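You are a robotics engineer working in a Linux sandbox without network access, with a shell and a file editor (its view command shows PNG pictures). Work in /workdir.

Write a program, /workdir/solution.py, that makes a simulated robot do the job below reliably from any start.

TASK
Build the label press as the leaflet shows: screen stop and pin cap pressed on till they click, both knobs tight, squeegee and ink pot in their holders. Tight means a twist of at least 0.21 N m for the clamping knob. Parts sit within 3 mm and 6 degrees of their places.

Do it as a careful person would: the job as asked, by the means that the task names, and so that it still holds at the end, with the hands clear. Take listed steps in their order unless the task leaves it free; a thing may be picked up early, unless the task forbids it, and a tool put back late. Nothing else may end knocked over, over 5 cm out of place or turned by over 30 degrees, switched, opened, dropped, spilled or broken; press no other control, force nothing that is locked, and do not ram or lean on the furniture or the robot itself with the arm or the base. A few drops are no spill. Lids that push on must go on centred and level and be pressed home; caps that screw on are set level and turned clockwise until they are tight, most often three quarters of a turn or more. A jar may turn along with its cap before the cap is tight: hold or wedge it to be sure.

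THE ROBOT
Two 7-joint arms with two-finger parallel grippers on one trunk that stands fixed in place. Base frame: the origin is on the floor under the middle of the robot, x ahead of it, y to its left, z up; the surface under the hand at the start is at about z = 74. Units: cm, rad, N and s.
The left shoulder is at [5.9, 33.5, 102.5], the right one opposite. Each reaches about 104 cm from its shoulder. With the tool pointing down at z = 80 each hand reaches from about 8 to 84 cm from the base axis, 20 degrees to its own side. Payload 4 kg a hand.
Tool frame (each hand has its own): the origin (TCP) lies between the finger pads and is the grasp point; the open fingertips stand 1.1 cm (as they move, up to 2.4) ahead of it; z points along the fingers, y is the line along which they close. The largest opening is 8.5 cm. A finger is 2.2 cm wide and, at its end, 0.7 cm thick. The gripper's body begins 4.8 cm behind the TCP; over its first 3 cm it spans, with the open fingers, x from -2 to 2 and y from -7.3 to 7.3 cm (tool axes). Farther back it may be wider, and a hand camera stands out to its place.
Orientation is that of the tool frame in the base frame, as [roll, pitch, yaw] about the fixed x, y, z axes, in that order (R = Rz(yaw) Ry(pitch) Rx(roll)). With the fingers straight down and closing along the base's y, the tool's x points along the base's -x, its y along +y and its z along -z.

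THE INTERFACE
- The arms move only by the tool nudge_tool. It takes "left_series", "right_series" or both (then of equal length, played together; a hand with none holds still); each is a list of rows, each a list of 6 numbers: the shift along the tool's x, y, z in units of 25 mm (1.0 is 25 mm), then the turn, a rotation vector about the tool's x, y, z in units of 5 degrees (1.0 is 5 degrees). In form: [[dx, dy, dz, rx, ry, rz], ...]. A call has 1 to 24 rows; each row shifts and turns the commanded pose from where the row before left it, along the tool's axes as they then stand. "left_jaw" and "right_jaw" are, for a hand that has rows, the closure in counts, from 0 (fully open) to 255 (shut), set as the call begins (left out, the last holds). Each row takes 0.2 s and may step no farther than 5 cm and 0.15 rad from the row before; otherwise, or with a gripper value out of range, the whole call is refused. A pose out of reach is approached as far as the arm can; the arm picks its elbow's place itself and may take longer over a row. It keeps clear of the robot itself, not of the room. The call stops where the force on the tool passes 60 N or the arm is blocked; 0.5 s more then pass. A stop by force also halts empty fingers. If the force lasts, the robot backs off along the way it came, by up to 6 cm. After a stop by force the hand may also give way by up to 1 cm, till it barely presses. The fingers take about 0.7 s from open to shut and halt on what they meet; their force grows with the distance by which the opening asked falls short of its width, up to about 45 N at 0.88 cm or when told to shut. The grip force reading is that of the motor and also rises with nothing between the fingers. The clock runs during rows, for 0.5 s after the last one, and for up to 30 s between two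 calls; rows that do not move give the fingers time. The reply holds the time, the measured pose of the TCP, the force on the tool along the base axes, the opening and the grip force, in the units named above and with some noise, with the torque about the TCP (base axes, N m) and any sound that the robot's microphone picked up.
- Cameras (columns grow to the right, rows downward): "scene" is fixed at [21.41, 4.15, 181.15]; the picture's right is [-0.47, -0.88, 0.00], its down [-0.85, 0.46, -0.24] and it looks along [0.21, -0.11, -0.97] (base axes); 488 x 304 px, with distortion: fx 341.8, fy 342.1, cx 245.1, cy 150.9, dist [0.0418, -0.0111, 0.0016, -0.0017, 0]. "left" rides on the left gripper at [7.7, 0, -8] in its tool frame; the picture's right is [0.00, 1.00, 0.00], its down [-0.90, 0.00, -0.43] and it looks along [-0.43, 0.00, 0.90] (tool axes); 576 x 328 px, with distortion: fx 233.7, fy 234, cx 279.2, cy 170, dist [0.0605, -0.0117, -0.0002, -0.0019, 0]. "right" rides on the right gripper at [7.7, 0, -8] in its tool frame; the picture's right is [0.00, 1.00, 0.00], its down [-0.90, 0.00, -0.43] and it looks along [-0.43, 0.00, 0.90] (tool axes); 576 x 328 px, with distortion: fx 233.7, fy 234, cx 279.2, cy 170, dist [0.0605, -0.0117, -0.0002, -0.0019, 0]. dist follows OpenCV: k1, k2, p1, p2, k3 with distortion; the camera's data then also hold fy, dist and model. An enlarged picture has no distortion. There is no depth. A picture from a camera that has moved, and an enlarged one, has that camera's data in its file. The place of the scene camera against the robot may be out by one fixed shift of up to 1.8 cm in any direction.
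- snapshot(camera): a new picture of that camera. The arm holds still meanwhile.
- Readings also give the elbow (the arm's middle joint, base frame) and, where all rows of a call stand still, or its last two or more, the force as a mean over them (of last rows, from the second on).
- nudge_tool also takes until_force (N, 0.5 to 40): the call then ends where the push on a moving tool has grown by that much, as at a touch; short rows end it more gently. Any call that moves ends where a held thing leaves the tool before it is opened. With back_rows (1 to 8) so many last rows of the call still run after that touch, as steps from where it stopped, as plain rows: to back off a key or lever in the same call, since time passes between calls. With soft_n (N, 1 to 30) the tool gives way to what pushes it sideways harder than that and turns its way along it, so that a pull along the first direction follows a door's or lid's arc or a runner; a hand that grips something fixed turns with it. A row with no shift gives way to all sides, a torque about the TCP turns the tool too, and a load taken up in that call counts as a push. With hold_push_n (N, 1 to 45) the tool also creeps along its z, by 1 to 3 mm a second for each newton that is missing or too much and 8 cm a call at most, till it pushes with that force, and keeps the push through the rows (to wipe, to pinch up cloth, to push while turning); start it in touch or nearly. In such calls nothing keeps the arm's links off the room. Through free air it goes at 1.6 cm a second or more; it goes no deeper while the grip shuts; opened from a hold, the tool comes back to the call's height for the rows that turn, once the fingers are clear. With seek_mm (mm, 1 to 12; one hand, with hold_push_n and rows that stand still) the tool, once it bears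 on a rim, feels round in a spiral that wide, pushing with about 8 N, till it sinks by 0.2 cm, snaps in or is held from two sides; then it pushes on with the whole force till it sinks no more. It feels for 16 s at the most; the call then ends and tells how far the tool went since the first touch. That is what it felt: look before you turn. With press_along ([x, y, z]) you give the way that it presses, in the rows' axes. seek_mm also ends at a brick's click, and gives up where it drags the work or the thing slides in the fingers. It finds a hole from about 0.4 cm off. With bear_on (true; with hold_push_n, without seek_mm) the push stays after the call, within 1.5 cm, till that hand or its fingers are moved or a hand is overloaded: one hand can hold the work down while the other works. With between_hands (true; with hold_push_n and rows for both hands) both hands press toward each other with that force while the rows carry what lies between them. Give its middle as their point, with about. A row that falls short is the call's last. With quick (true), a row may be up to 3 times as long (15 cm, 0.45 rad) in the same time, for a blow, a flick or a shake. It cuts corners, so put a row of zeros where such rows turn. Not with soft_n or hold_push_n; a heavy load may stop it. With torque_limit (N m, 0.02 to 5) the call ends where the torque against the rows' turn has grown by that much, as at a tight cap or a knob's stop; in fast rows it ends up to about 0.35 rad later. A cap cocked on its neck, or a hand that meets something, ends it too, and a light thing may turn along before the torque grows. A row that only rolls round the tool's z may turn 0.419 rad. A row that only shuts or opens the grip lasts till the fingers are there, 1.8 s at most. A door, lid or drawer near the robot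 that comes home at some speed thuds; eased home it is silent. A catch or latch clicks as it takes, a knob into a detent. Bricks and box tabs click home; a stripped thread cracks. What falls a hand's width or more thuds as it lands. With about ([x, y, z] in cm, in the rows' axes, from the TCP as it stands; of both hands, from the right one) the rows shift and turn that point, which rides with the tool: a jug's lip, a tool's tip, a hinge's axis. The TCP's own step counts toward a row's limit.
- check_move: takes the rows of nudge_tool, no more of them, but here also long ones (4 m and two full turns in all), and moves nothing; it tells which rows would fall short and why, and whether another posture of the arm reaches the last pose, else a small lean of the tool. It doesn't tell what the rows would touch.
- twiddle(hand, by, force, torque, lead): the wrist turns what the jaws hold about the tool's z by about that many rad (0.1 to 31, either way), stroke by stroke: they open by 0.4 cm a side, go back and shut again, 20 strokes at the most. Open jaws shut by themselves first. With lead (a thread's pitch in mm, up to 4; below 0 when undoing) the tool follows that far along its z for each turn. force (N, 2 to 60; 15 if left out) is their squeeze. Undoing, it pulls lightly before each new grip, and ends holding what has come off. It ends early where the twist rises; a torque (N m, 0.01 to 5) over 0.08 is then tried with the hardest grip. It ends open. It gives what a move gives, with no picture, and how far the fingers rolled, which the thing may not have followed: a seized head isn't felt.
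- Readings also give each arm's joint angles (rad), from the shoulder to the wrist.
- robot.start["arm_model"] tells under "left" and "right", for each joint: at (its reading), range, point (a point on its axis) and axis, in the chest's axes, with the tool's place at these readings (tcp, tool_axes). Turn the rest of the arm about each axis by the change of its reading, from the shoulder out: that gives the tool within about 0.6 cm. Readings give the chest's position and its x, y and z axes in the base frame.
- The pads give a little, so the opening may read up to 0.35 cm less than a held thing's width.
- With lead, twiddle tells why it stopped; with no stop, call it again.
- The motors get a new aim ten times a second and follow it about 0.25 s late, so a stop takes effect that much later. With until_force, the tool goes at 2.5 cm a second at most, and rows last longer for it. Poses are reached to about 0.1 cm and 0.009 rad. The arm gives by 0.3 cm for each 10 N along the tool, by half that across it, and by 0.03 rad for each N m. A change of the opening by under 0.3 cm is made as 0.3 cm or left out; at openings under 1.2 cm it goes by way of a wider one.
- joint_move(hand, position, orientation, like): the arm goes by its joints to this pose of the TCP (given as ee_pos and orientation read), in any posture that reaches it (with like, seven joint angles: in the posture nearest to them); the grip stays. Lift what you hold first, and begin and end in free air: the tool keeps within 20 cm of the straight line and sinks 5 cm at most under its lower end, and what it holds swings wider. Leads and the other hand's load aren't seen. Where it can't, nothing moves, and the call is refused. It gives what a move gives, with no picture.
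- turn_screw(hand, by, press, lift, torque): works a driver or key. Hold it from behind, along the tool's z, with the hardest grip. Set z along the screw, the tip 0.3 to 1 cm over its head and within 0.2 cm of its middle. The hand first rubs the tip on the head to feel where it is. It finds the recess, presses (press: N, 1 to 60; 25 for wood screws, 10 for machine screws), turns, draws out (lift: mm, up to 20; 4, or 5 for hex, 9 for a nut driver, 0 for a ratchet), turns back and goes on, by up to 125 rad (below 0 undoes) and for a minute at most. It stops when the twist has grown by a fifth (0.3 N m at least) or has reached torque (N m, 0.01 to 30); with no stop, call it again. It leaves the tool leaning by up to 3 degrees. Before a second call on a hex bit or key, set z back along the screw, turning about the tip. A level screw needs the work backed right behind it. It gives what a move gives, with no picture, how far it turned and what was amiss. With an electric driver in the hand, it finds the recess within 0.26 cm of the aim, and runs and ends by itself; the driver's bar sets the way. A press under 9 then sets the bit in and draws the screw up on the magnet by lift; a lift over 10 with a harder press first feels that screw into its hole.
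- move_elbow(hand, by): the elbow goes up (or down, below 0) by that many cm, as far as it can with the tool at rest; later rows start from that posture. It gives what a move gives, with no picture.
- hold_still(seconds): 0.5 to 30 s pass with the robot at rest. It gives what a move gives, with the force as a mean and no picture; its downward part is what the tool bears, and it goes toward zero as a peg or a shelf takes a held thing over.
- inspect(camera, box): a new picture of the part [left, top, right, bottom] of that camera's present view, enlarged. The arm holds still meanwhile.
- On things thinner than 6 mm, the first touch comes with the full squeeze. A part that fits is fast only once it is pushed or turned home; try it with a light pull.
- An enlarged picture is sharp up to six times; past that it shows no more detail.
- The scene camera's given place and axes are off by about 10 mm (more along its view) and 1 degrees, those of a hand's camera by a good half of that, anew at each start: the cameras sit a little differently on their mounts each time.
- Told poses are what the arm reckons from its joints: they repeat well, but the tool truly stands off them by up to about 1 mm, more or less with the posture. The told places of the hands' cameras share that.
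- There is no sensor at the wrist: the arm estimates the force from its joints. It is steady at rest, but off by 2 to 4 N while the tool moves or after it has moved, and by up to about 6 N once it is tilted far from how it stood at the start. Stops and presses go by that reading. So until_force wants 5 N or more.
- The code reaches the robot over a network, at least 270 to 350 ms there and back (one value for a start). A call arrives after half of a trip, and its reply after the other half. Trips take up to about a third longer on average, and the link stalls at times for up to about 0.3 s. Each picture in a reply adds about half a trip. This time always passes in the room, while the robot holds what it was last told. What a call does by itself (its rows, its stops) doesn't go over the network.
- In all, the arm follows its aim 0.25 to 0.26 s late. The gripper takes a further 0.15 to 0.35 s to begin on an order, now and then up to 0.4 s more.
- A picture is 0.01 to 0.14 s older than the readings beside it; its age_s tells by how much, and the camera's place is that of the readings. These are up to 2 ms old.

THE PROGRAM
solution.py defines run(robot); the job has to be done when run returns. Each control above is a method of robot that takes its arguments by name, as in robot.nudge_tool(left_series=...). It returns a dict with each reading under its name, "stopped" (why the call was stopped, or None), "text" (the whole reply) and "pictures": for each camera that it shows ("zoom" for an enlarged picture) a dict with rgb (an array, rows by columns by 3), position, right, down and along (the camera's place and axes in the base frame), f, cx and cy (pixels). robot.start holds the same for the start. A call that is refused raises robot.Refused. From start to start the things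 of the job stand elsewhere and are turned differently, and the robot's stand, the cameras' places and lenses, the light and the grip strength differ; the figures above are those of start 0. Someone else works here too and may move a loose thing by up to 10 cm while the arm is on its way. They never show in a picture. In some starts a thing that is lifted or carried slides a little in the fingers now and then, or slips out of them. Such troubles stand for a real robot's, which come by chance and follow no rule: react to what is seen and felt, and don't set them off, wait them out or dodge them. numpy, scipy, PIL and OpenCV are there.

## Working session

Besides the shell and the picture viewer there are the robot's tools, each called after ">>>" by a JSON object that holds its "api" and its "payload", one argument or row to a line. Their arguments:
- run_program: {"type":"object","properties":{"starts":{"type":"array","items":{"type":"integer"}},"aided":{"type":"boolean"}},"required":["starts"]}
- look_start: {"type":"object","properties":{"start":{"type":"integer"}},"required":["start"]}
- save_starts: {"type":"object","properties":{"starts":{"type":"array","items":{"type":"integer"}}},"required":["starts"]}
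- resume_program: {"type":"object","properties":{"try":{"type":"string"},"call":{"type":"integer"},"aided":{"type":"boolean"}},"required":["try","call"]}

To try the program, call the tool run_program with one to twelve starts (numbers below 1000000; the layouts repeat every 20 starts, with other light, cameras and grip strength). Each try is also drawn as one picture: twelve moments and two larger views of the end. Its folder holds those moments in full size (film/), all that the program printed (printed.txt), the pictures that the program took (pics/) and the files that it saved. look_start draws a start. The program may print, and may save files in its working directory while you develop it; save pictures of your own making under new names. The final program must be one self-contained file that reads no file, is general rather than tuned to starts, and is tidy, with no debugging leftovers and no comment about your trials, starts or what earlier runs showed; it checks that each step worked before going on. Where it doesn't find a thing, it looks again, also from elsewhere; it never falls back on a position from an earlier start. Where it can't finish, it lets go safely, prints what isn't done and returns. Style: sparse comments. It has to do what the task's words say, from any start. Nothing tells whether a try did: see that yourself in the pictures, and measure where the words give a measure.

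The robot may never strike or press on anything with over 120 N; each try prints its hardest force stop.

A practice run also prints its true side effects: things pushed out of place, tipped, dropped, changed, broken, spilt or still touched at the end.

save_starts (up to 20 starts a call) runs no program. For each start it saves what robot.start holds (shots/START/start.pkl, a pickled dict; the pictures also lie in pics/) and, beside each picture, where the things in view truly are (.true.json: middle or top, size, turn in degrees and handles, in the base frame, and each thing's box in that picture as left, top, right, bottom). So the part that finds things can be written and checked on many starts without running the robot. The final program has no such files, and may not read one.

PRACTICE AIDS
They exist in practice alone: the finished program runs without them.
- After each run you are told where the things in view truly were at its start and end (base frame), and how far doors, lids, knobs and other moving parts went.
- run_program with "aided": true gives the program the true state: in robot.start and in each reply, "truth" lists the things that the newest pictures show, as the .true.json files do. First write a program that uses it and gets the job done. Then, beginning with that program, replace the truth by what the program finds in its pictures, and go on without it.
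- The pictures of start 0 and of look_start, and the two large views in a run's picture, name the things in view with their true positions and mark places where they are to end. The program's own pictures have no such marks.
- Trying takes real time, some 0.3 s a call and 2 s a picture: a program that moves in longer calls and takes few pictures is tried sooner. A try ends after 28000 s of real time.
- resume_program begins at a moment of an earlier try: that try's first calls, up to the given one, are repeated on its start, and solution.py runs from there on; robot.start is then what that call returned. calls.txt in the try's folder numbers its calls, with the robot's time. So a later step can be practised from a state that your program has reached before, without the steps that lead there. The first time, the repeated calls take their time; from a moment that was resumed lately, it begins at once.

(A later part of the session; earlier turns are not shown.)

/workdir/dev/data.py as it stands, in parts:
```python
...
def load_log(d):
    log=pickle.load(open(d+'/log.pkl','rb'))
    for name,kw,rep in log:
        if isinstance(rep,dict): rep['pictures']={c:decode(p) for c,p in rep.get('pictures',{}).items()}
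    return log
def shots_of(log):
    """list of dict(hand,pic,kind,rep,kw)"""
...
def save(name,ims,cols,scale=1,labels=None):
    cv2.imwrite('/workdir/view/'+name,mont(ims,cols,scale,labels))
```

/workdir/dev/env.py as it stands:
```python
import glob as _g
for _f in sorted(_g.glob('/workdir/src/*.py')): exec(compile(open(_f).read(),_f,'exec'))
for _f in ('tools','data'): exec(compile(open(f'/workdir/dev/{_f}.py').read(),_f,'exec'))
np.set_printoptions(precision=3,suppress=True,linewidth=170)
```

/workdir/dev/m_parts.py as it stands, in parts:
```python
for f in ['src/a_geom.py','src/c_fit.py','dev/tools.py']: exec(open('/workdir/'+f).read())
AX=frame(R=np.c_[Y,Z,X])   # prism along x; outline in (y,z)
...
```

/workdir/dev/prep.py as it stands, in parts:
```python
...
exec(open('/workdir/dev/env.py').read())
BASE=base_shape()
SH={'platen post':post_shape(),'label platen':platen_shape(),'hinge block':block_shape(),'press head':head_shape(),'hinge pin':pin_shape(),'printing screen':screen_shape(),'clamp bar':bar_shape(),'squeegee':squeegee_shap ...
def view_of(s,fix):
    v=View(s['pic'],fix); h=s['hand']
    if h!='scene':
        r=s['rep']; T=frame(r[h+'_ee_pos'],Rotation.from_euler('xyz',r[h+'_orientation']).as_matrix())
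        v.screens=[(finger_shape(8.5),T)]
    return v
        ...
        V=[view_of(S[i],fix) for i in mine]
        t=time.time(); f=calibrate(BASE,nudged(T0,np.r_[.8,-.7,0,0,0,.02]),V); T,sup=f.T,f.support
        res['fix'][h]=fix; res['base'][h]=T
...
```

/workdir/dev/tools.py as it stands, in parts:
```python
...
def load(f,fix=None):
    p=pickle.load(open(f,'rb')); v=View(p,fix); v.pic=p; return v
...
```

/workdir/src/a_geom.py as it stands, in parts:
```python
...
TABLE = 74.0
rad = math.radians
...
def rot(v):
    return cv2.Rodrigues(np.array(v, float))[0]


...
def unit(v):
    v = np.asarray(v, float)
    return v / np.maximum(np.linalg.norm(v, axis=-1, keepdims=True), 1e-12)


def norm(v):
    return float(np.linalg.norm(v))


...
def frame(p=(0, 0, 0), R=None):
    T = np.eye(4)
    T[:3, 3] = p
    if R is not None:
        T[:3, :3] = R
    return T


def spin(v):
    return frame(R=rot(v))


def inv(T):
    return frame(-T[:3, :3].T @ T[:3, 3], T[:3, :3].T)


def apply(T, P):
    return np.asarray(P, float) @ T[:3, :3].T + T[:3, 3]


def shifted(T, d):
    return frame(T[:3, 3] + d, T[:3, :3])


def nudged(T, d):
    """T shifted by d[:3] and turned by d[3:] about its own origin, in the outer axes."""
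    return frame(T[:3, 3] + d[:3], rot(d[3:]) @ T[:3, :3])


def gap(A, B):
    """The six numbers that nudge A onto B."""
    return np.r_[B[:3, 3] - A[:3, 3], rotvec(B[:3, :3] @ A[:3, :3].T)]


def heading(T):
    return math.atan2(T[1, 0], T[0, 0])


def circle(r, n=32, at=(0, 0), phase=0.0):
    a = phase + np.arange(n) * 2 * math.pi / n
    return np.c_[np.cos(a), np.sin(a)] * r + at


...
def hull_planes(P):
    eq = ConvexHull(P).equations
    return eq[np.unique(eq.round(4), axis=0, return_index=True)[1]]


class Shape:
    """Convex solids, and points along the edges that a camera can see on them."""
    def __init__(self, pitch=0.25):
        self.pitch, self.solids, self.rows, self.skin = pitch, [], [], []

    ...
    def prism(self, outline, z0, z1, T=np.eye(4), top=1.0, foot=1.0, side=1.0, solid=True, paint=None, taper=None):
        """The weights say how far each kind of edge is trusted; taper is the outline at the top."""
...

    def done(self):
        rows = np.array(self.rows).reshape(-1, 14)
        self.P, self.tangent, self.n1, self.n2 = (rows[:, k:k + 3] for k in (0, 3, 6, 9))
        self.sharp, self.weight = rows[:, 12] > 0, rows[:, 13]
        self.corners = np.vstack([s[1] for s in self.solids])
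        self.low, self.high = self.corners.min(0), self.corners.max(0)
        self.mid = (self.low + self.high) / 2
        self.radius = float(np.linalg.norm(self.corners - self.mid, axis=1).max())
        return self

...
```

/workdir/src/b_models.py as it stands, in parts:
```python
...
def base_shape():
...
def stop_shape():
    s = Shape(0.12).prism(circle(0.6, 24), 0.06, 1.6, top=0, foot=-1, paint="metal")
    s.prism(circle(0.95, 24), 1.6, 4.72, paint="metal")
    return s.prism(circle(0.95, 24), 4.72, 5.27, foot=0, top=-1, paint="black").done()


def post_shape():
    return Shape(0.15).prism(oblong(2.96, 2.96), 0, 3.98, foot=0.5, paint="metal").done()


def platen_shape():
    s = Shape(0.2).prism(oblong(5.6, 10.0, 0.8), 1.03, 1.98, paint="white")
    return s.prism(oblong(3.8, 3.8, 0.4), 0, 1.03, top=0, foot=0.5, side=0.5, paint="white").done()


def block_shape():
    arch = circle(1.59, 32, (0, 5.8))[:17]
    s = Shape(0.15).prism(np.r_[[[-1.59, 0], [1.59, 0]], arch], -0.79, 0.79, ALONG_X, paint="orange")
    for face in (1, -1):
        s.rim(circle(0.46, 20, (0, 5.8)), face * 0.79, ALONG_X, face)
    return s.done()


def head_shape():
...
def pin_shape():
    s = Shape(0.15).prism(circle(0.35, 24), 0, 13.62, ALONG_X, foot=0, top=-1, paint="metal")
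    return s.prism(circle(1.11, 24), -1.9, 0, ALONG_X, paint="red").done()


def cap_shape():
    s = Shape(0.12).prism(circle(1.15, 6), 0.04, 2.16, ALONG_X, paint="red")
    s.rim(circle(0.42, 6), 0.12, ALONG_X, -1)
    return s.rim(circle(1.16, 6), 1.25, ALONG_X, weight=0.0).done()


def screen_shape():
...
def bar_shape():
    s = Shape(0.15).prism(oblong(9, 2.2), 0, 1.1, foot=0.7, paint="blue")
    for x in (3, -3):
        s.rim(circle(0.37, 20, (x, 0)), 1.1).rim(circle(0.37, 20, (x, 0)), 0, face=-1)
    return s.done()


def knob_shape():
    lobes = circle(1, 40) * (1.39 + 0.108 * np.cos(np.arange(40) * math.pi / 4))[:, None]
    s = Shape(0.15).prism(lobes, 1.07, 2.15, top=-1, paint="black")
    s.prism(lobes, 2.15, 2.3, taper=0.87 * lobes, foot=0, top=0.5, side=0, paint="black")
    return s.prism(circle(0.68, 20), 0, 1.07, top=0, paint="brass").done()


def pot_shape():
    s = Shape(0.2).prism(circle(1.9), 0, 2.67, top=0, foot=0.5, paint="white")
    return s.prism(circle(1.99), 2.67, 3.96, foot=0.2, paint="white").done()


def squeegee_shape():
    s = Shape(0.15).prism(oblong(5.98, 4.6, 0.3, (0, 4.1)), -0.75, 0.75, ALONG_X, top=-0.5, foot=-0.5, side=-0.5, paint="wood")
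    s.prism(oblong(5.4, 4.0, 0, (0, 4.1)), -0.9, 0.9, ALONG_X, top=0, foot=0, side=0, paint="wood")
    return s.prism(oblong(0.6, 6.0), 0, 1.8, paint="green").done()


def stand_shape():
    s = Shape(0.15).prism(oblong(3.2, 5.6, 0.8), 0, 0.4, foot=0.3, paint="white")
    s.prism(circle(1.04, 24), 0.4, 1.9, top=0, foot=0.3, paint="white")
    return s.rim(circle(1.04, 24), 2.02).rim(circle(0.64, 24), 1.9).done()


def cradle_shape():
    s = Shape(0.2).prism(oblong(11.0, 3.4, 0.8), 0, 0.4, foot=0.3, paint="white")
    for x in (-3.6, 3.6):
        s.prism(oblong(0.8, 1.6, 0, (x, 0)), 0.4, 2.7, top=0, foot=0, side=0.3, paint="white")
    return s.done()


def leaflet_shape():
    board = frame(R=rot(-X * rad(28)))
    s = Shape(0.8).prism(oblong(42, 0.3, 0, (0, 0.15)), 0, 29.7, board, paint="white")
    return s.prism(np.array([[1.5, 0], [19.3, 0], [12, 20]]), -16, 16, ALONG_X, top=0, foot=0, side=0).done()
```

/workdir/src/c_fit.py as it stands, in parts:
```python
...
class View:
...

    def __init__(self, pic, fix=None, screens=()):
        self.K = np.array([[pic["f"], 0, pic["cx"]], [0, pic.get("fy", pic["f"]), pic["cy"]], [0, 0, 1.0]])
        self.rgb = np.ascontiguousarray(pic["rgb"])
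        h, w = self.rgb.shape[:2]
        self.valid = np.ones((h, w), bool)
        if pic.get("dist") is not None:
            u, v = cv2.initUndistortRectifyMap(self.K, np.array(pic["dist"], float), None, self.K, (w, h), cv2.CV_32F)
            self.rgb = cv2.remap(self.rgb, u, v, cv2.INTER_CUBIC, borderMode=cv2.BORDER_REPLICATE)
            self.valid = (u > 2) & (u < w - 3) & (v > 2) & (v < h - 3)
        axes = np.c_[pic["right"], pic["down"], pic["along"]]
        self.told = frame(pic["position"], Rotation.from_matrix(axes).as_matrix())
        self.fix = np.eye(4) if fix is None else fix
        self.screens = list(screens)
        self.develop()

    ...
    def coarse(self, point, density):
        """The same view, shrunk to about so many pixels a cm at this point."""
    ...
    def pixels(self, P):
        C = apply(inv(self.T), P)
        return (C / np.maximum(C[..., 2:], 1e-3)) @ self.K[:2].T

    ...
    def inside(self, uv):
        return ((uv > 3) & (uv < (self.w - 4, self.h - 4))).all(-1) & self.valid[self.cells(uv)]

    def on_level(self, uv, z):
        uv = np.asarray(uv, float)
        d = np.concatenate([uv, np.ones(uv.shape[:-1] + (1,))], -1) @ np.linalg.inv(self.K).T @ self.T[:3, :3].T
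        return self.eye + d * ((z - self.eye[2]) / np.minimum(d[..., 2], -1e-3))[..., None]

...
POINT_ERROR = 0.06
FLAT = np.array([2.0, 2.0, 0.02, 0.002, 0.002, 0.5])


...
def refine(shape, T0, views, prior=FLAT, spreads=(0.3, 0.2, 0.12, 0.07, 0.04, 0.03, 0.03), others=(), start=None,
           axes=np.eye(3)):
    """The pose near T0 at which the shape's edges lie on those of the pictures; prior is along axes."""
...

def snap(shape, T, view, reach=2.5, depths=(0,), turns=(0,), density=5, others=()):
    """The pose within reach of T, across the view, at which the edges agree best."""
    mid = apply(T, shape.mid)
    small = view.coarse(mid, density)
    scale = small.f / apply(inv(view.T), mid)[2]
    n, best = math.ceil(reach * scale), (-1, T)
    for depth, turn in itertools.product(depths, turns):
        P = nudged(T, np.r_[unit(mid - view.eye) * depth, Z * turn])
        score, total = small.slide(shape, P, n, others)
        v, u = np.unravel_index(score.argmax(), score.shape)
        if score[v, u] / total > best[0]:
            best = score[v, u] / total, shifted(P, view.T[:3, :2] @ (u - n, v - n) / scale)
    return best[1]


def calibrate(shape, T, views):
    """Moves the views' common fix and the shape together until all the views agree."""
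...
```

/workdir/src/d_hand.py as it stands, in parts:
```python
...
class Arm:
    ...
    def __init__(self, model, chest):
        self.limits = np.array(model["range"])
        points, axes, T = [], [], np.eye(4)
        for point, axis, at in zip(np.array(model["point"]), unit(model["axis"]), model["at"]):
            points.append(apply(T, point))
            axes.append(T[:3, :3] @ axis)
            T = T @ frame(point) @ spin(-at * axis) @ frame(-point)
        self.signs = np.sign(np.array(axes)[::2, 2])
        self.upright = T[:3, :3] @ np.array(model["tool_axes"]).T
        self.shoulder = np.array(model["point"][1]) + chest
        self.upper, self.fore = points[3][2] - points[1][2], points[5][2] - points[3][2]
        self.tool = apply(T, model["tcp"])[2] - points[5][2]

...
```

View /workdir/view/a.png

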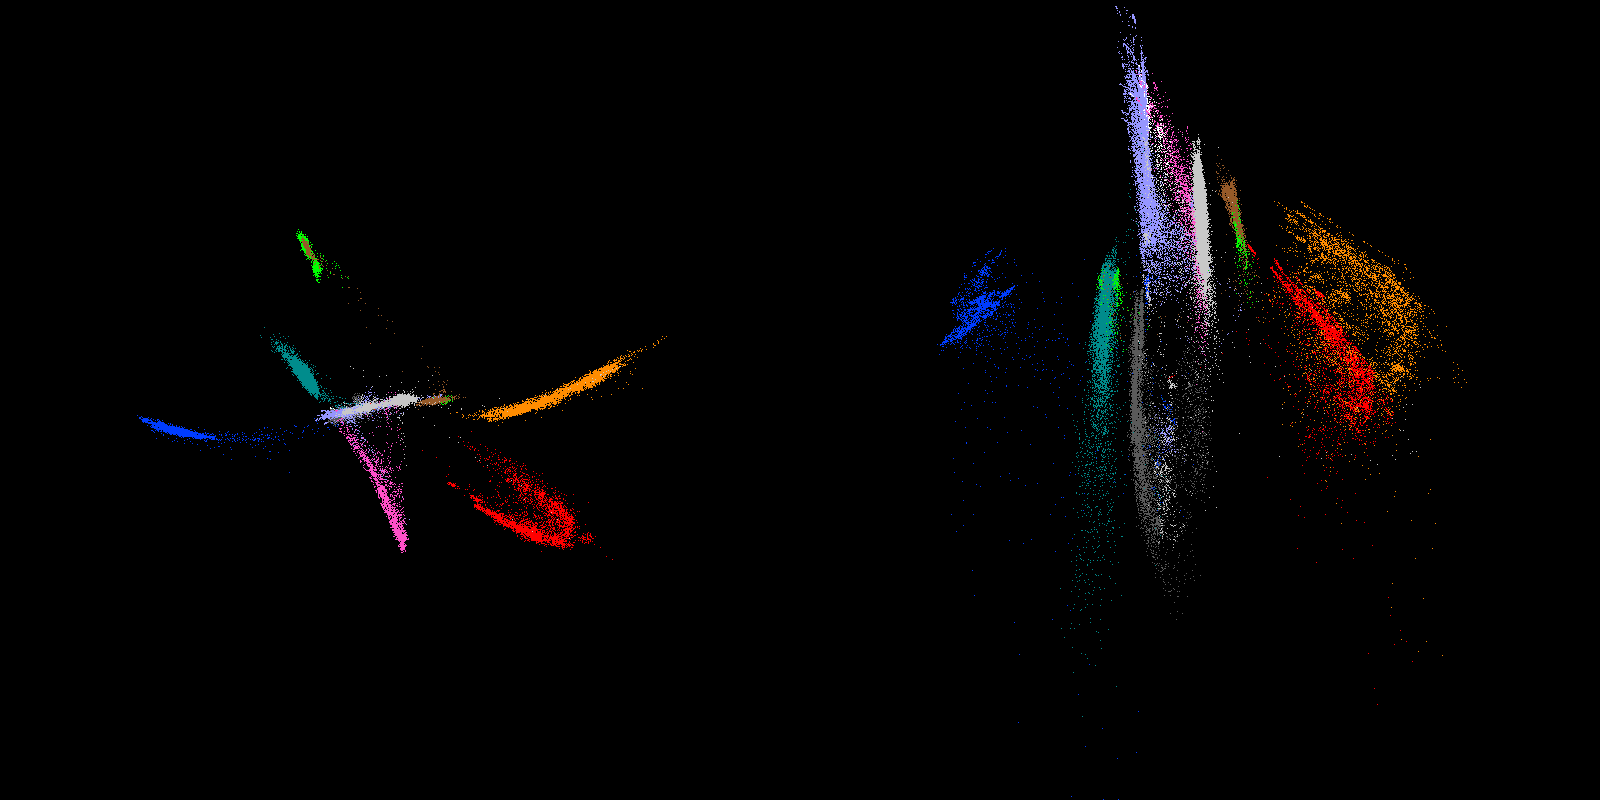

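```bash
cd /workdir && python3 - <<'EOF'
s=open('src/a_geom.py').read()
s=s.replace('''    def done(self):
        rows =''','''    def add(self, other, T):
        for row in other.rows:
            self.rows.append(np.r_[apply(T, row[:3]), (row[3:12].reshape(3, 3) @ T[:3, :3].T).ravel(), row[12:]])
        self.solids += [(hull_planes(apply(T, P)), apply(T, P), paint) for _, P, paint in other.solids]
        return self

    def done(self):
        rows =''').replace("self.pitch, self.solids, self.rows, self.skin = pitch, [], [], []","self.pitch, self.solids, self.rows = pitch, [], []")
s=s.replace('''def circle(''','''def upright(up):
    """A turn that brings this direction to the vertical."""
    axis = np.cross(up, Z)
    return rot((unit(axis) if norm(axis) > 1e-6 else X) * math.atan2(norm(axis), up[2]))


def circle(''',1)
open('src/a_geom.py','w').write(s)
s=open('src/b_models.py').read()
s+='''

def turns(axis, n):
    return [spin(axis * 2 * math.pi * k / n) for k in range(n)]


class Kind:
    """A sort of thing: its shape, the side that is up as it comes, the turns that leave it alike, where to grip it."""

    def __init__(self, name, shape, up=Z, alike=(np.eye(4),), pinches=(), count=1):
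        self.name, self.shape, self.alike, self.pinches, self.count = name, shape, np.array(alike), pinches, count
        self.paints = {paint for _, _, paint in shape.solids if paint}
        self.rests = [self.rest(up)]

    def rest(self, up):
        """The pose when it lies on the level z = 0 with its middle over the origin."""
        R = upright(np.array(up, float))
        return frame([*-(R @ self.shape.mid)[:2], -(self.shape.corners @ R[2]).min()], R)

    def period(self, rest):
        up = rest[2, :3]
        return 2 * math.pi / sum(norm(S[:3, :3] @ up - up) < 0.02 for S in self.alike)

    @functools.cached_property
    def all_rests(self):
        """Every way that it can lie, the usual one first."""
        hulls = [ConvexHull(P) for _, P, _ in self.shape.solids]
        centre = np.average([h.points.mean(0) for h in hulls], 0, [h.volume for h in hulls])
        planes, ups = hull_planes(self.shape.corners), [self.rests[0][2, :3]]
        depth = -(planes[:, :3] @ centre + planes[:, 3])
        for k in depth.argsort():
            n = planes[k, :3]
            stable = (planes[:, :3] @ (centre + n * depth[k]) + planes[:, 3]).max() < 1e-3
            if stable and (self.alike[:, :3, :3] @ -n @ np.array(ups).T).max() < math.cos(rad(20)):
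                ups.append(-n)
        return [self.rest(up) for up in ups]


# A pinch: its middle, the line along which the fingers close, its width, the most and least that the tips pass the middle.
BASE = Kind("base", base_shape())
STOP = Kind("screen stop", stop_shape(), X, turns(Z, 24), [((0, 0, 4.0), X, 1.9, 0.75, 0.0)])
POST = Kind("platen post", post_shape(), Z, turns(Z, 4), [((0, 0, 3.0), X, 3.0, 0.85, 0.1)])
PLATEN = Kind("platen", platen_shape(), Z, turns(Z, 2), [((0, 0, 1.5), X, 5.6, 0.85, 0.1)])
BLOCK = Kind("hinge block", block_shape(), Z, turns(Z, 2),
             [((0, 0, 5.6), X, 1.6, 0.7, 0.2), ((0, 0, 4.8), Y, 3.2, 0.75, -0.25)], 2)
HEAD = Kind("press head", head_shape(), Z, pinches=[((0, -3.5, 2.4), X, 6.5, 1.2, 0.7)])
PIN = Kind("hinge pin", pin_shape(), unit([-0.056, 0, 1]), turns(X, 24), [((-1.35, 0, 0), Y, 2.2, 1.0, 0.25)])
CAP = Kind("pin cap", cap_shape(), Z, turns(X, 6), [((1.45, 0, 0), Y, 2.3, 0.8, 0.05), ((1.45, 0, 0), Z, 2.0, 0.8, 0.05)])
SCREEN = Kind("screen", screen_shape(), Z,
              pinches=[((0, 5.8, 0.9), Y, 1.6, 0.3, 0.3)] + [((x, -0.5, 0.9), X, 1.6, 0.6, 0.6) for x in (-5.2, 5.2)])
BAR = Kind("clamp bar", bar_shape(), Z, turns(Z, 2), [((0, 0, 0.55), Y, 2.2, 0.3, 0.05), ((0, 0, 0.55), Z, 1.1, 0.8, 0.05)])
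KNOB = Kind("knob", knob_shape(), Z, turns(Z, 5), [((0.1, 0, 1.65), X, 2.8, 0.5, 0.0)], 2)
POT = Kind("ink pot", pot_shape(), Z, turns(Z, 24), [((0, 0, 3.0), X, 4.0, 1.2, 0.45)])
SQUEEGEE = Kind("squeegee", squeegee_shape(), X, turns(Z, 2), [((0, 0, 5.0), Y, 6.0, 0.7, -0.3)])
STAND = Kind("stand", stand_shape(), Z, turns(Z, 2))
CRADLE = Kind("cradle", cradle_shape(), Z, turns(Z, 2))
LEAFLET = Kind("leaflet", leaflet_shape())
PIN_IN_CRADLE = frame([-5.15, 0, 2.4])
FULL_CRADLE = Kind("pin in its cradle", Shape().add(CRADLE.shape, np.eye(4)).add(PIN.shape, PIN_IN_CRADLE).done())
PARTS = STOP, POST, PLATEN, BLOCK, HEAD, PIN, CAP, SCREEN, BAR, KNOB, POT, SQUEEGEE


class Thing:
    def __init__(self, kind, T):
        self.kind, self.name, self.shape, self.T = kind, kind.name, kind.shape, T
        self.fitted = False

    @property
    def mid(self):
        return apply(self.T, self.shape.mid)

    @property
    def corners(self):
        return apply(self.T, self.shape.corners)
'''
open('src/b_models.py','w').write(s)
s=open('src/d_hand.py').read().replace("self.upright","self.home"); open('src/d_hand.py','w').write(s)
EOF
cat > src/c_find.py <<'EOF'
EOF
rm src/c_find.py
cat > src/c_hunt.py <<'EOF'


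# ---------------------------------------------------------------- finding things

# Against the table's colour: the ends of a line in (red - blue, green - purple), its width, the range of brightness.
PAINTS = {
    "table": ((-0.03, 0), (0.03, 0), 0.045, -1.0, 0.4),
    "wood": ((0.14, 0), (0.27, 0.01), 0.04, -0.8, 0.3),
    "white": ((-0.24, -0.035), (-0.4, -0.06), 0.045, -0.1, 1.2),
    "metal": ((-0.17, -0.025), (-0.43, -0.07), 0.045, -0.9, 1.5),
    "black": ((-0.1, -0.02), (-0.42, -0.07), 0.06, -3.0, -0.5),
    "brass": ((0.2, 0.03), (0.7, 0.2), 0.1, -1.5, 0.6),
    "orange": ((0.55, -0.06), (1.6, 0.2), 0.1, -2.0, 0.5),
    "red": ((0.4, -0.3), (1.0, -0.56), 0.11, -2.0, 0.5),
    "pink": ((-0.25, -0.17), (0.0, -0.6), 0.07, -1.0, 0.9),
    "blue": ((-0.85, -0.15), (-1.6, -0.08), 0.11, -2.0, 0.4),
    "green": ((-0.46, 0.42), (-0.58, 0.68), 0.1, -1.5, 0.4),
    "teal": ((-0.51, 0.04), (-0.7, 0.24), 0.055, -2.5, 0.3),
}


def tones(rgb):
    r, g, b = np.log(cv2.GaussianBlur(rgb.astype(np.float32), (0, 0), 0.6) + 6).transpose(2, 0, 1)
    return (r + g + b) / 3, np.dstack([r - b, g - (r + b) / 2])


def table_tint(views):
    """The table's colour in this camera: the warmest one that fills much of the pictures."""
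    tint = np.vstack([tones(cv2.blur(v.rgb, (3, 3)))[1][v.valid] for v in views])
    counts, rb, g = np.histogram2d(*tint.T, [np.arange(-0.2, 1.1, 0.02), np.arange(-0.2, 0.35, 0.02)])
    counts = cv2.GaussianBlur(counts, (0, 0), 1.2)
    i, j = np.nonzero((counts == cv2.dilate(counts, np.ones((5, 5)))) & (counts > 0.15 * counts.max()))
    return np.array([rb[i[-1]], g[j[-1]]]) + 0.01


class Canvas:
    """A coarse picture, and how well each pixel suits each paint. Pixels of known things count for nothing."""

    def __init__(self, view, tint, point, density, known=()):
        self.full, self.view = view, view.coarse(point, density)
        light, colour = tones(self.view.rgb)
        plain = np.linalg.norm(colour - tint, axis=2) < 0.09
        if plain.mean() > 0.06:
            tint, level = np.median(colour[plain], 0), np.median(light[plain])
        else:
            level = np.median(light) + 0.4
        light, colour = light - level, colour - tint
        self.suits = {}
        for paint, (a, b, width, dark, bright) in PAINTS.items():
            way = np.subtract(b, a)
            off = colour - a - np.clip((colour - a) @ way / (way @ way), 0, 1)[..., None] * way
            miss = (off * off).sum(2) / width ** 2 + (light - np.clip(light, dark, bright)) ** 2 / 0.15 ** 2
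            self.suits[paint] = np.exp(-0.5 * miss).astype(np.float32)
        self.ground = np.maximum(self.suits["table"], self.suits["teal"])
        self.free = self.view.valid.copy()
        for shape, T in [*view.screens, *known]:
            self.cover(shape, T)

    def draw(self, shape, T, corner=(0, 0), size=None):
        """A mask for each paint of the shape."""
        labels = np.zeros(size or self.free.shape, np.uint8)
        paints = [None, *{paint: 0 for _, _, paint in shape.solids}]
        eye = apply(inv(T), self.view.eye)
        for _, P, paint in sorted(shape.solids, key=lambda solid: -norm(solid[1].mean(0) - eye)):
            uv = np.clip(self.view.pixels(apply(T, P)) - corner, -4000, 4000)
            cv2.fillConvexPoly(labels, cv2.convexHull(np.int32(uv * 8)), paints.index(paint, 1), shift=3)
        return {paint: labels == k for k, paint in enumerate(paints) if k}

    def outline(self, shape, T):
        return np.any(list(self.draw(shape, T).values()), 0)

    def cover(self, shape, T, margin=1):
        if apply(inv(self.view.T) @ T, shape.corners)[:, 2].max() > 1:
            self.free &= cv2.dilate(np.uint8(self.outline(shape, T)), np.ones((2 * margin + 1,) * 2)) == 0

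    def gain(self, paint):
        ground = self.suits["table"] if paint == "teal" else self.ground
        return np.float32((1.3 * self.suits[paint] - 0.7 * ground - 0.3) * self.free)

    def scale(self, point):
        return self.view.f / apply(inv(self.view.T), point)[2]

    def judge(self, shape, T):
        """How well the colours agree where the shape shows, that area in square cm, and its share of the whole."""
        masks = self.draw(shape, T)
        shown = sum((m & self.free).sum() for m in masks.values()) + 1e-6
        whole = sum(m.sum() for m in masks.values()) / max(self.view.inside(self.view.pixels(apply(T, shape.P))).mean(), 0.01)
        gain = sum(self.gain(paint)[m].sum() for paint, m in masks.items() if paint)
        return gain / shown, shown / self.scale(apply(T, shape.mid)) ** 2, shown / (whole + 1e-6)

    def guesses(self, kind, rest, level, uv, reach):
        """The poses of this rest, with their middles within reach pixels of uv, that suit the colours best."""
        shape, view = kind.shape, self.view
        height = level + apply(rest, shape.mid)[2]
        spot = view.on_level(uv, height)
        half = int(shape.radius * self.scale(spot) * 1.3) + 2
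        corner = np.int32(uv) - half
        pad = half + reach
        gains = {paint: np.pad(self.gain(paint), pad)[corner[1] + half:, corner[0] + half:][:2 * pad + 1, :2 * pad + 1]
                 for paint in kind.paints}
        period, found = kind.period(rest), []
        for yaw in np.linspace(0, period, math.ceil(period / np.clip(1.0 / shape.radius, 0.07, 0.3)), endpoint=False):
            T = frame([*spot[:2], level], rot(Z * yaw)) @ rest
            masks = self.draw(shape, T, corner, (2 * half + 1,) * 2)
            score = sum(cv2.matchTemplate(gains[paint], np.float32(masks[paint]), cv2.TM_CCORR) for paint in kind.paints)
            v, u = np.unravel_index(score.argmax(), score.shape)
            there = view.on_level(np.add(uv, (u - reach, v - reach)), height)
            found.append((score[v, u] / self.scale(spot) ** 2, shifted(T, there - spot)))
        scores = [score for score, _ in found]
        peaks = [f for k, f in enumerate(found) if scores[k] >= max(scores[k - 1], scores[(k + 1) % len(found)])]
        return sorted(peaks, key=lambda f: -f[0])[:4]

    def identify(self, kinds, blob, levels, any_rest=False, others=()):
        """The thing that explains most of this blob, or None."""
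        v, u = np.nonzero(blob & self.free)
        if len(u) < 12:
            return None
        uv, reach = ((u.min() + u.max()) // 2, (v.min() + v.max()) // 2), int(max(np.ptp(u), np.ptp(v)) // 2 + 6)
        area = {paint: suits[v, u].sum() / self.scale(self.view.on_level(uv, levels[0])) ** 2 for paint, suits in self.suits.items()}
        guesses = [(score, T, kind, rest)
                   for kind in kinds if all(area[p] > 0.3 for p in kind.paints - {"brass", "black", "wood", "pink", "white"})
                   for rest in (kind.all_rests if any_rest and kind.pinches else kind.rests) for level in levels
                   for score, T in self.guesses(kind, rest, level, uv, reach)]
        guesses.sort(key=lambda g: -g[0])
        best, merit = None, 0.0
        for score, T, kind, rest in guesses[:16]:
            if score < max(0.5 * guesses[0][0], 0.6):
                break
            step = np.clip(0.35 / kind.shape.radius, 0.025, 0.12)
            T = snap(kind.shape, T, self.full, 0.6, turns=(-step, 0, step), density=8, others=others, level=True)
            fit = refine(kind.shape, T, [self.full], FLAT if rest is kind.rests[0] else LYING, others=others)
            colour, shown, share = self.judge(kind.shape, fit.T)
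            worth = shown * colour + 3 * math.sqrt(shown) * (fit.support - 0.3)
            if colour > 0.2 and fit.support > 0.15 and share > 0.45 and worth > merit:
                best, merit = Thing(kind, fit.T), worth
                best.quality = colour, fit.support, share
        return best

    def blobs(self, level, least=1.2):
        """Patches on the table that nothing known accounts for."""
        bare = cv2.morphologyEx(np.uint8(self.suits["table"] > 0.5), cv2.MORPH_OPEN, np.ones((9, 9)))
        top = np.zeros_like(bare)
        if bare.any():
            cv2.fillConvexPoly(top, cv2.convexHull(cv2.findNonZero(bare)), 1)
        strange = (self.ground < 0.15) & self.free & (cv2.erode(top, np.ones((5, 5))) > 0)
        strange = cv2.morphologyEx(np.uint8(strange), cv2.MORPH_OPEN, np.ones((3, 3)))
        count, labels, stats, middles = cv2.connectedComponentsWithStats(cv2.morphologyEx(strange, cv2.MORPH_CLOSE, np.ones((3, 3))))
        return [labels == k for k in range(1, count)
                if stats[k, cv2.CC_STAT_AREA] > least * self.scale(self.view.on_level(middles[k], level)) ** 2]
EOF
python3 - <<'EOF'
s=open('/workdir/src/c_fit.py').read()
s=s.replace("FLAT = np.array([2.0, 2.0, 0.02, 0.002, 0.002, 0.5])","FLAT = np.array([2.0, 2.0, 0.02, 0.002, 0.002, 0.5])\nLYING = np.array([2.0, 2.0, 0.05, 0.05, 0.05, 0.5])")
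s=s.replace("density=5, others=()):\n    \"\"\"The pose within reach of T, across the view, at which the edges agree best.\"\"\"","density=5, others=(), level=False):\n    \"\"\"The pose within reach of T, across the view or on its level, at which the edges agree best.\"\"\"")
s=s.replace("        P = nudged(T, np.r_[unit(mid - view.eye) * depth, Z * turn])\n","        P = frame(mid + unit(mid - view.eye) * depth, rot(Z * turn)) @ shifted(T, -mid)\n")
s=s.replace("            best = score[v, u] / total, shifted(P, view.T[:3, :2] @ (u - n, v - n) / scale)","            shift = view.T[:3, :2] @ (u - n, v - n) / scale\n            best = score[v, u] / total, shifted(P, view.on_level(view.pixels(mid + shift), mid[2]) - mid if level else shift)")
open('/workdir/src/c_fit.py','w').write(s)
s=open('/workdir/dev/prep.py').read().replace("BASE=base_shape()\n","").replace("calibrate(BASE,","calibrate(BASE.shape,"); open('/workdir/dev/prep.py','w').write(s)
EOF
cat > dev/t_ident.py <<'EOF'
__name__='x'
exec(open('/workdir/dev/prep.py').read())
P=pickle.load(open('/workdir/dev/prep.pkl','rb'))
NAME={'screen stop':STOP,'platen post':POST,'label platen':PLATEN,'hinge block':BLOCK,'press head':HEAD,'hinge pin':FULL_CRADLE,'pin cap':CAP,'printing screen':SCREEN,'clamp bar':BAR,'clamping knob':KNOB,'white ink pot':POT,'squeegee':SQUEEGEE}
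for k in PARTS: print(k.name,[r[2,:3].round(2).tolist() for r in k.all_rests])
ims=[];lab=[];import collections;Q=collections.defaultdict(list)
for d,r in P.items():
    log=load_log(d); S=shots_of(log); truth=log[0][2]['truth']
    tint={h:table_tint([view_of(s,r['fix'][h]) for s in S if s['hand']==h and s['kind']=='start']) for h in('left','right')}
    print(d[-2:],tint,end=' '); t0=time.time()
    for name,i,q,T,sup,_,_ in r['parts']:
        h=S[i]['hand']; v=view_of(S[i],r['fix'][h]); z=r['base'][h][2,3]; mid=apply(T,SH[name].mid)
        c=Canvas(v,tint[h],mid,7,[(BASE.shape,r['base'][h])])
        uv=c.view.pixels(mid); yy,xx=np.mgrid[:c.view.h,:c.view.w]
        blob=(c.ground<.15)&(np.hypot(xx-uv[0],yy-uv[1])<7*(SH[name].radius+1))
        t=c.identify([*PARTS,STAND,CRADLE,FULL_CRADLE],blob,[z],any_rest=len(sys.argv)>1)
        ok=t is not None and t.kind is NAME[name] and (norm(t.mid-mid)<.4 or name=='hinge pin') and abs(t.T[2,:3]@t.kind.rests[0][2,:3])>.99
        if ok: Q[name].append(t.quality)
        else: ims.append(draw(v,[(t.shape,t.T)] if t else [],1)); lab.append(f'{d[-2:]} {name} -> {t and t.name} {t and np.round(t.quality,2)}')
    print('%.1fs'%(time.time()-t0))
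for n,q in Q.items(): print(n,len(q),'min',np.min(q,0),'median',np.median(q,0))
print(len(ims),'wrong')
if ims: save('a.png',ims[:20],4,.7,lab)
EOF
python3 dev/t_ident.py
```

```text
screen stop [[1.0, 0.0, 0.0], [0.0, 0.0, -1.0], [0.0, 0.0, 1.0]]
platen post [[0.0, 0.0, 1.0], [1.0, 0.0, 0.0], [0.0, 0.0, -1.0]]
platen [[0.0, 0.0, 1.0], [0.0, 0.0, -1.0], [-1.0, 0.0, 0.0], [0.0, -1.0, 0.0], [0.45, -0.89, 0.0], [0.45, 0.89, 0.0]]
hinge block [[0.0, 0.0, 1.0], [1.0, 0.0, 0.0], [0.0, -0.1, -1.0], [-0.0, -0.47, -0.88]]
press head [[0.0, 0.0, 1.0], [0.0, -0.21, -0.98], [0.0, -0.96, -0.29], [0.0, 0.87, -0.49], [-1.0, 0.0, 0.0], [1.0, 0.0, 0.0]]
hinge pin [[-0.06, 0.0, 1.0], [1.0, 0.0, 0.0], [-1.0, 0.0, 0.0]]
pin cap [[0.0, 0.0, 1.0], [1.0, 0.0, 0.0], [-1.0, 0.0, 0.0]]
screen [[0.0, 0.0, 1.0], [0.0, 0.0, -1.0], [1.0, 0.0, 0.0], [-1.0, 0.0, 0.0], [0.0, 1.0, 0.0]]
clamp bar [[0.0, 0.0, 1.0], [0.0, 0.0, -1.0], [0.0, 1.0, 0.0], [1.0, 0.0, 0.0]]
knob [[0.0, 0.0, 1.0], [0.0, 0.0, -1.0], [0.31, -0.95, -0.0], [0.26, -0.82, 0.51]]
ink pot [[0.0, 0.0, 1.0], [0.0, 0.0, -1.0], [0.99, 0.1, 0.03]]
squeegee [[1.0, 0.0, 0.0], [0.0, 0.0, -1.0], [-0.0, -1.0, -0.0], [0.0, 0.0, 1.0]]
20 {'left': array([0.41, 0.05]), 'right': array([0.45, 0.07])} 4.9s
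21 {'left': array([0.45, 0.07]), 'right': array([0.41, 0.07])} 4.9s
22 {'left': array([0.37, 0.05]), 'right': array([0.33, 0.05])} 4.8s
23 {'left': array([0.31, 0.05]), 'right': array([0.33, 0.05])} 4.6s
24 {'left': array([0.35, 0.09]), 'right': array([0.51, 0.09])} 4.5s
25 {'left': array([0.51, 0.09]), 'right': array([0.47, 0.11])} 4.7s
26 {'left': array([0.65, 0.05]), 'right': array([0.47, 0.07])} 4.6s
27 {'left': array([0.47, 0.07]), 'right': array([0.43, 0.07])} 4.7s
28 {'left': array([0.47, 0.05]), 'right': array([0.43, 0.05])} 4.6s
29 {'left': array([0.51, 0.07]), 'right': array([0.45, 0.07])} 5.1s
32 {'left': array([0.33, 0.05]), 'right': array([0.39, 0.05])} 4.9s
34 {'left': array([0.31, 0.05]), 'right': array([0.35, 0.05])} 4.8s
37 {'left': array([0.41, 0.07]), 'right': array([0.35, 0.07])} 5.0s
label platen 13 min [0.873 0.421 0.739] median [0.942 0.731 1.   ]
hinge block 24 min [0.758 0.46  0.877] median [0.825 0.661 1.   ]
hinge pin 13 min [0.777 0.216 1.   ] median [0.863 0.274 1.   ]
squeegee 13 min [0.801 0.207 0.956] median [0.831 0.423 1.   ]
white ink pot 13 min [0.569 0.402 1.   ] median [0.824 0.486 1.   ]
pin cap 13 min [0.5   0.408 0.803] median [0.641 0.544 1.   ]
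clamping knob 22 min [0.573 0.281 1.   ] median [0.666 0.489 1.   ]
press head 13 min [0.776 0.337 1.   ] median [0.856 0.555 1.   ]
printing screen 13 min [0.684 0.492 0.997] median [0.781 0.767 1.   ]
platen post 9 min [0.24  0.191 1.   ] median [0.581 0.282 1.   ]
screen stop 11 min [0.29  0.164 0.96 ] median [0.464 0.494 1.   ]
clamp bar 10 min [0.768 0.44  0.599] median [0.799 0.622 1.   ]
15 wrong
```

View /workdir/view/a.png

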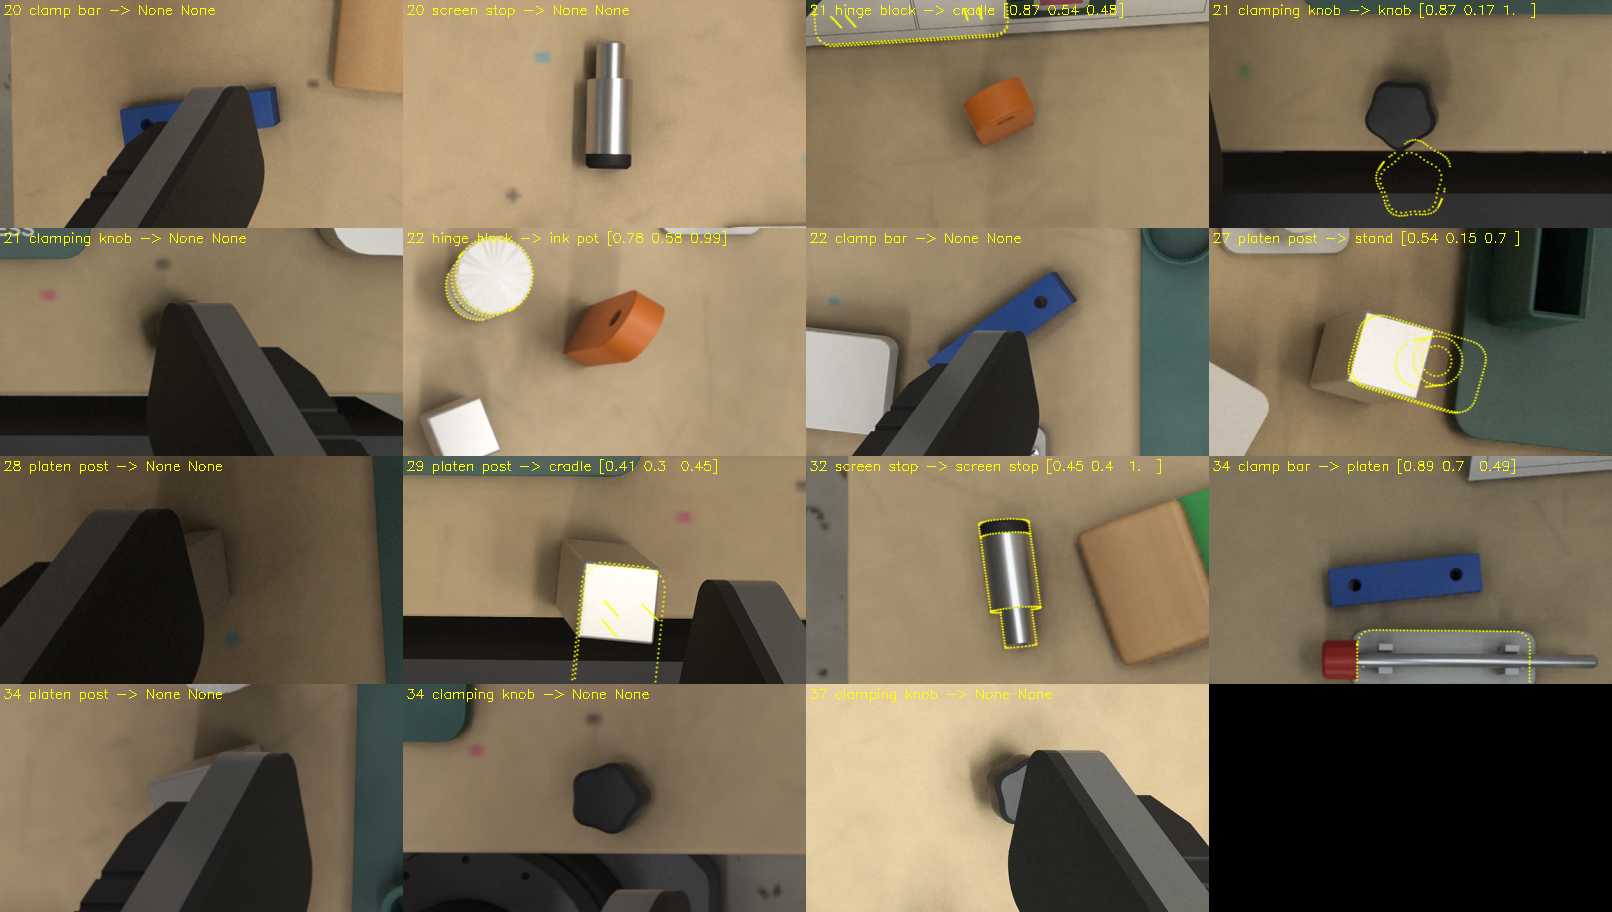

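```bash
cd /workdir && python3 - <<'EOF'
s=open('src/c_hunt.py').read()
s=s.replace('''    "black":''','''    "steel": ((-0.2, -0.03), (0.1, 0.01), 0.045, -1.8, -0.4),
    "black":''',1)
s=s.replace('''        self.ground = np.maximum''','''        self.suits["steel"] = np.maximum(0.7 * self.suits["steel"], self.suits["metal"])
        self.ground = np.maximum''')
s=s.replace("return np.float32((1.3 * self.suits[paint] - 0.7 * ground - 0.3) * self.free)","return np.float32((self.suits[paint] - (1 - self.suits[paint]) * (0.3 + 0.7 * ground)) * self.free)")
s=s.replace('''    def __init__(self, view, tint, point, density, known=()):
        self.full, self.view = view, view.coarse(point, density)
''','''    def __init__(self, view, point, density, known=(), top=None):
        self.full, self.view, tint = view, view.coarse(point, density), view.tint
''')
s=s.replace('''        for shape, T in [*view.screens, *known]:
            self.cover(shape, T)
''','''        if top is not None:
            P = self.view.on_level(np.dstack(np.mgrid[:self.view.h, :self.view.w][::-1]), TABLE)
            self.free &= (P[..., :2] @ top[:, :2].T + top[:, 2]).max(2) < -0.5
        for shape, T in [*view.screens, *known]:
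            self.cover(shape, T)
''')
s=s.replace("share > 0.45 and","share > 0.6 and")
i=s.index("    def blobs(")
s=s[:i]+'''    def blobs(self, level, least=1.2):
        """Patches that nothing known accounts for."""
        strange = cv2.morphologyEx(np.uint8((self.ground < 0.15) & self.free), cv2.MORPH_OPEN, np.ones((3, 3)))
        count, labels, stats, middles = cv2.connectedComponentsWithStats(cv2.morphologyEx(strange, cv2.MORPH_CLOSE, np.ones((3, 3))))
        return [labels == k for k in np.argsort(-stats[:, cv2.CC_STAT_AREA])
                if k and stats[k, cv2.CC_STAT_AREA] > least * self.scale(self.view.on_level(middles[k], level)) ** 2]

    def footprint(self, blob, level):
        """Points round the blob at this level."""
        return self.view.on_level(cv2.convexHull(cv2.findNonZero(np.uint8(blob)))[:, 0], level)


def find_base(view):
    below = view.on_level((view.w / 2, view.h / 2), TABLE)
    canvas = Canvas(view, below, 3)
    teal = cv2.morphologyEx(np.uint8((canvas.suits["teal"] > 0.3) & canvas.free), cv2.MORPH_OPEN, np.ones((5, 5)))
    count, _, stats, middles = cv2.connectedComponentsWithStats(teal)
    if count < 2:
        return None
    uv = np.int32(middles[1 + stats[1:, cv2.CC_STAT_AREA].argmax()])
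    fits = []
    for score, T in canvas.guesses(BASE, BASE.rests[0], TABLE, uv, 24):
        if score > 200:
            T = snap(BASE.shape, T, view, 2, np.arange(-1.5, 2, 0.75), np.radians([-3, -1.5, 0, 1.5, 3]))
            fits.append(refine(BASE.shape, T, [view], np.array([1, 1, 1, 0.02, 0.02, 0.05]), np.geomspace(0.4, 0.1, 9)))
    return max(fits, key=lambda fit: fit.support, default=None)


GRID = np.dstack(np.mgrid[0:131, -110:91, 74:75][..., 0]).astype(float)


def survey_map(views):
    """For each cell of GRID: 1 where bare table was seen, -1 where only other things, else 0."""
    cells = np.zeros(GRID.shape[:2], np.float32)
    for view in views:
        canvas = Canvas(view, view.on_level((view.w / 2, view.h / 2), TABLE), 9)
        bare = cv2.morphologyEx(np.uint8(canvas.suits["table"] > 0.4), cv2.MORPH_OPEN, np.ones((5, 5)))
        _, labels, stats, _ = cv2.connectedComponentsWithStats(bare)
        bare = (bare > 0) & (stats[labels, cv2.CC_STAT_AREA] > 0.15 * stats[1:, cv2.CC_STAT_AREA].max(initial=0))
        uv = canvas.view.pixels(GRID)
        at = canvas.view.cells(uv)
        seen = canvas.view.inside(uv) & canvas.free[at]
        cells[seen & (cells == 0)] = -1
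        cells[seen & bare[at]] = 1
    return cells


def find_leaflet(cells, views):
    """The leaflet stands where a long strip without table has table before it and at both ends."""
    best, T = 0.45, None
    for yaw in np.radians(np.arange(-140, -39, 2)):
        x, y = np.moveaxis(np.dstack(np.mgrid[-27:28, -27:28]) @ rot(Z * yaw)[:2, :2], 2, 0)
        board = (abs(x) < 20) & (y > 0.3) & (y < 7)
        front, ends = (abs(x) < 21) & (y < -0.3) & (y > -4), (abs(x) > 22) & (abs(x) < 25.5) & (y > -1) & (y < 5)
        mask = front / front.sum() + ends / ends.sum() - 2 * board / board.sum()
        score = cv2.filter2D(cells, -1, np.float32(mask / 4), borderType=cv2.BORDER_CONSTANT)
        if score.max() > best:
            best, T = score.max(), frame(GRID[np.unravel_index(score.argmax(), score.shape)], rot(Z * yaw))
    return None if T is None else refine(LEAFLET.shape, T, views, np.array([1, 1, 0.02, 0.002, 0.002, 0.03]), (1, 0.8, 0.6, 0.4, 0.3)).T
'''
open('src/c_hunt.py','w').write(s)
s=open('src/b_models.py').read()
s=s.replace('''top=0, foot=-1, paint="metal")
    s.prism(circle(0.95, 24), 1.6, 4.72, paint="metal")''','''top=0, foot=-1, paint="steel")
    s.prism(circle(0.95, 24), 1.6, 4.72, paint="steel")''').replace('''0, 3.98, foot=0.5, paint="metal")''','''0, 3.98, foot=0.5, paint="steel")''')
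open('src/b_models.py','w').write(s)
s=open('src/c_fit.py').read()
s=s.replace("def __init__(self, pic, fix=None, screens=()):","def __init__(self, pic, fix=None, tint=None):").replace("self.screens = list(screens)","self.tint, self.screens = tint, []")
open('src/c_fit.py','w').write(s)
s=open('dev/t_ident.py').read()
s=s.replace("c=Canvas(v,tint[h],mid,7,[(BASE.shape,r['base'][h])])","v.tint=tint[h]; c=Canvas(v,mid,7,[(BASE.shape,r['base'][h]),(LEAFLET.shape,leaf)],top)")
s=s.replace("    print(d[-2:],tint,end=' '); t0=time.time()\n","""    t0=time.time(); W=[]; W0=[]
    for s in S:
        if s['kind']=='snapshot':
            W.append(view_of(s,r['fix'][s['hand']])); W0.append(view_of(s,np.eye(4))); W[-1].tint=W0[-1].tint=tint[s['hand']]
    far=[W0[0],W0[2],W0[3]]; leaf=find_leaflet(survey_map(far),far)
    cells=survey_map(W); top=ConvexHull(GRID[cells>0][:,:2]).equations; maps.append(np.uint8((cells[::-1,::-1]+1)*127))
    tl=[t for s in S for t in s['rep'].get('truth',[]) if t['name']=='leaflet'][0]
    fb=find_base(W0[2])
    print(d[-2:],'leaf',apply(leaf,[0,9.4,0])[:2]-tl['centre'][:2],round(np.degrees(heading(leaf))-tl['yaw'],1),'base',round(fb.support,2),gap(fb.T,r['base']['right']),end=' ')
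""").replace("ims=[];lab=[];","ims=[];lab=[];maps=[];").replace("for k in PARTS: print","if 0: print").replace("7*(SH[name].radius+1)","7*(SH[name].radius*.7)")
s+="save('b.png',maps,5,1.6)\n"
open('dev/t_ident.py','w').write(s)
EOF
python3 dev/t_ident.py
```

```text
20 leaf [ 0.494 -0.138] 3.2 base 0.56 [-0.131 -0.117  0.517  0.002  0.008  0.016] 6.5s
21 leaf [0.021 0.302] -0.1 base 0.52 [-0.298 -0.547  0.728 -0.003  0.007 -0.004] 6.2s
22 leaf [0.775 0.041] 0.2 base 0.6 [-0.9   -0.075  0.166 -0.002  0.005  0.003] 6.5s
23 leaf [ 0.682 -0.263] 0.8 base 0.53 [-0.408 -0.094 -0.504  0.     0.011  0.014] 6.2s
24 leaf [ 1.208 -0.823] -0.2 base 0.53 [-0.717  0.901 -0.525  0.024  0.007  0.012] 6.6s
25 leaf [-0.288 -1.031] -1.6 base 0.58 [ 0.414  1.2   -0.196  0.006  0.002  0.006] 6.3s
26 leaf [0.343 0.831] 0.2 base 0.53 [-0.46  -0.131  0.086 -0.002  0.013  0.006] 6.1s
27 leaf [0.2   0.944] 2.4 base 0.62 [-0.085 -0.323  0.973 -0.003 -0.001  0.01 ] 6.1s
28 leaf [ 0.007 -0.8  ] -0.5 base 0.52 [ 0.057 -0.962 -0.834 -0.008 -0.003 -0.004] 5.8s
29 leaf [-0.162  0.021] -1.7 base 0.62 [ 0.187 -0.567 -0.56  -0.     0.008  0.015] 6.0s
32 leaf [0.191 0.227] -0.1 base 0.59 [-0.379 -0.486  0.274  0.     0.006  0.009] 6.2s
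34 leaf [ 0.277 -0.399] 0.2 base 0.55 [-0.075  0.58  -0.063  0.003 -0.001  0.005] 5.9s
37 leaf [0.348 0.301] -0.0 base 0.64 [-0.474  0.365  0.457  0.    -0.001  0.002] 6.6s
label platen 13 min [0.873 0.421 0.739] median [0.942 0.731 1.   ]
hinge block 26 min [0.758 0.398 0.877] median [0.825 0.661 1.   ]
squeegee 13 min [0.806 0.207 0.956] median [0.832 0.423 1.   ]
white ink pot 13 min [0.572 0.402 1.   ] median [0.824 0.487 1.   ]
pin cap 13 min [0.5   0.408 0.803] median [0.641 0.544 1.   ]
clamping knob 24 min [0.623 0.281 0.914] median [0.733 0.481 1.   ]
press head 13 min [0.779 0.337 1.   ] median [0.859 0.555 1.   ]
printing screen 13 min [0.686 0.492 0.997] median [0.786 0.767 1.   ]
platen post 10 min [0.482 0.233 0.823] median [0.693 0.316 1.   ]
screen stop 11 min [0.695 0.173 0.96 ] median [0.743 0.471 1.   ]
clamp bar 9 min [0.768 0.44  0.728] median [0.813 0.64  1.   ]
24 wrong
```

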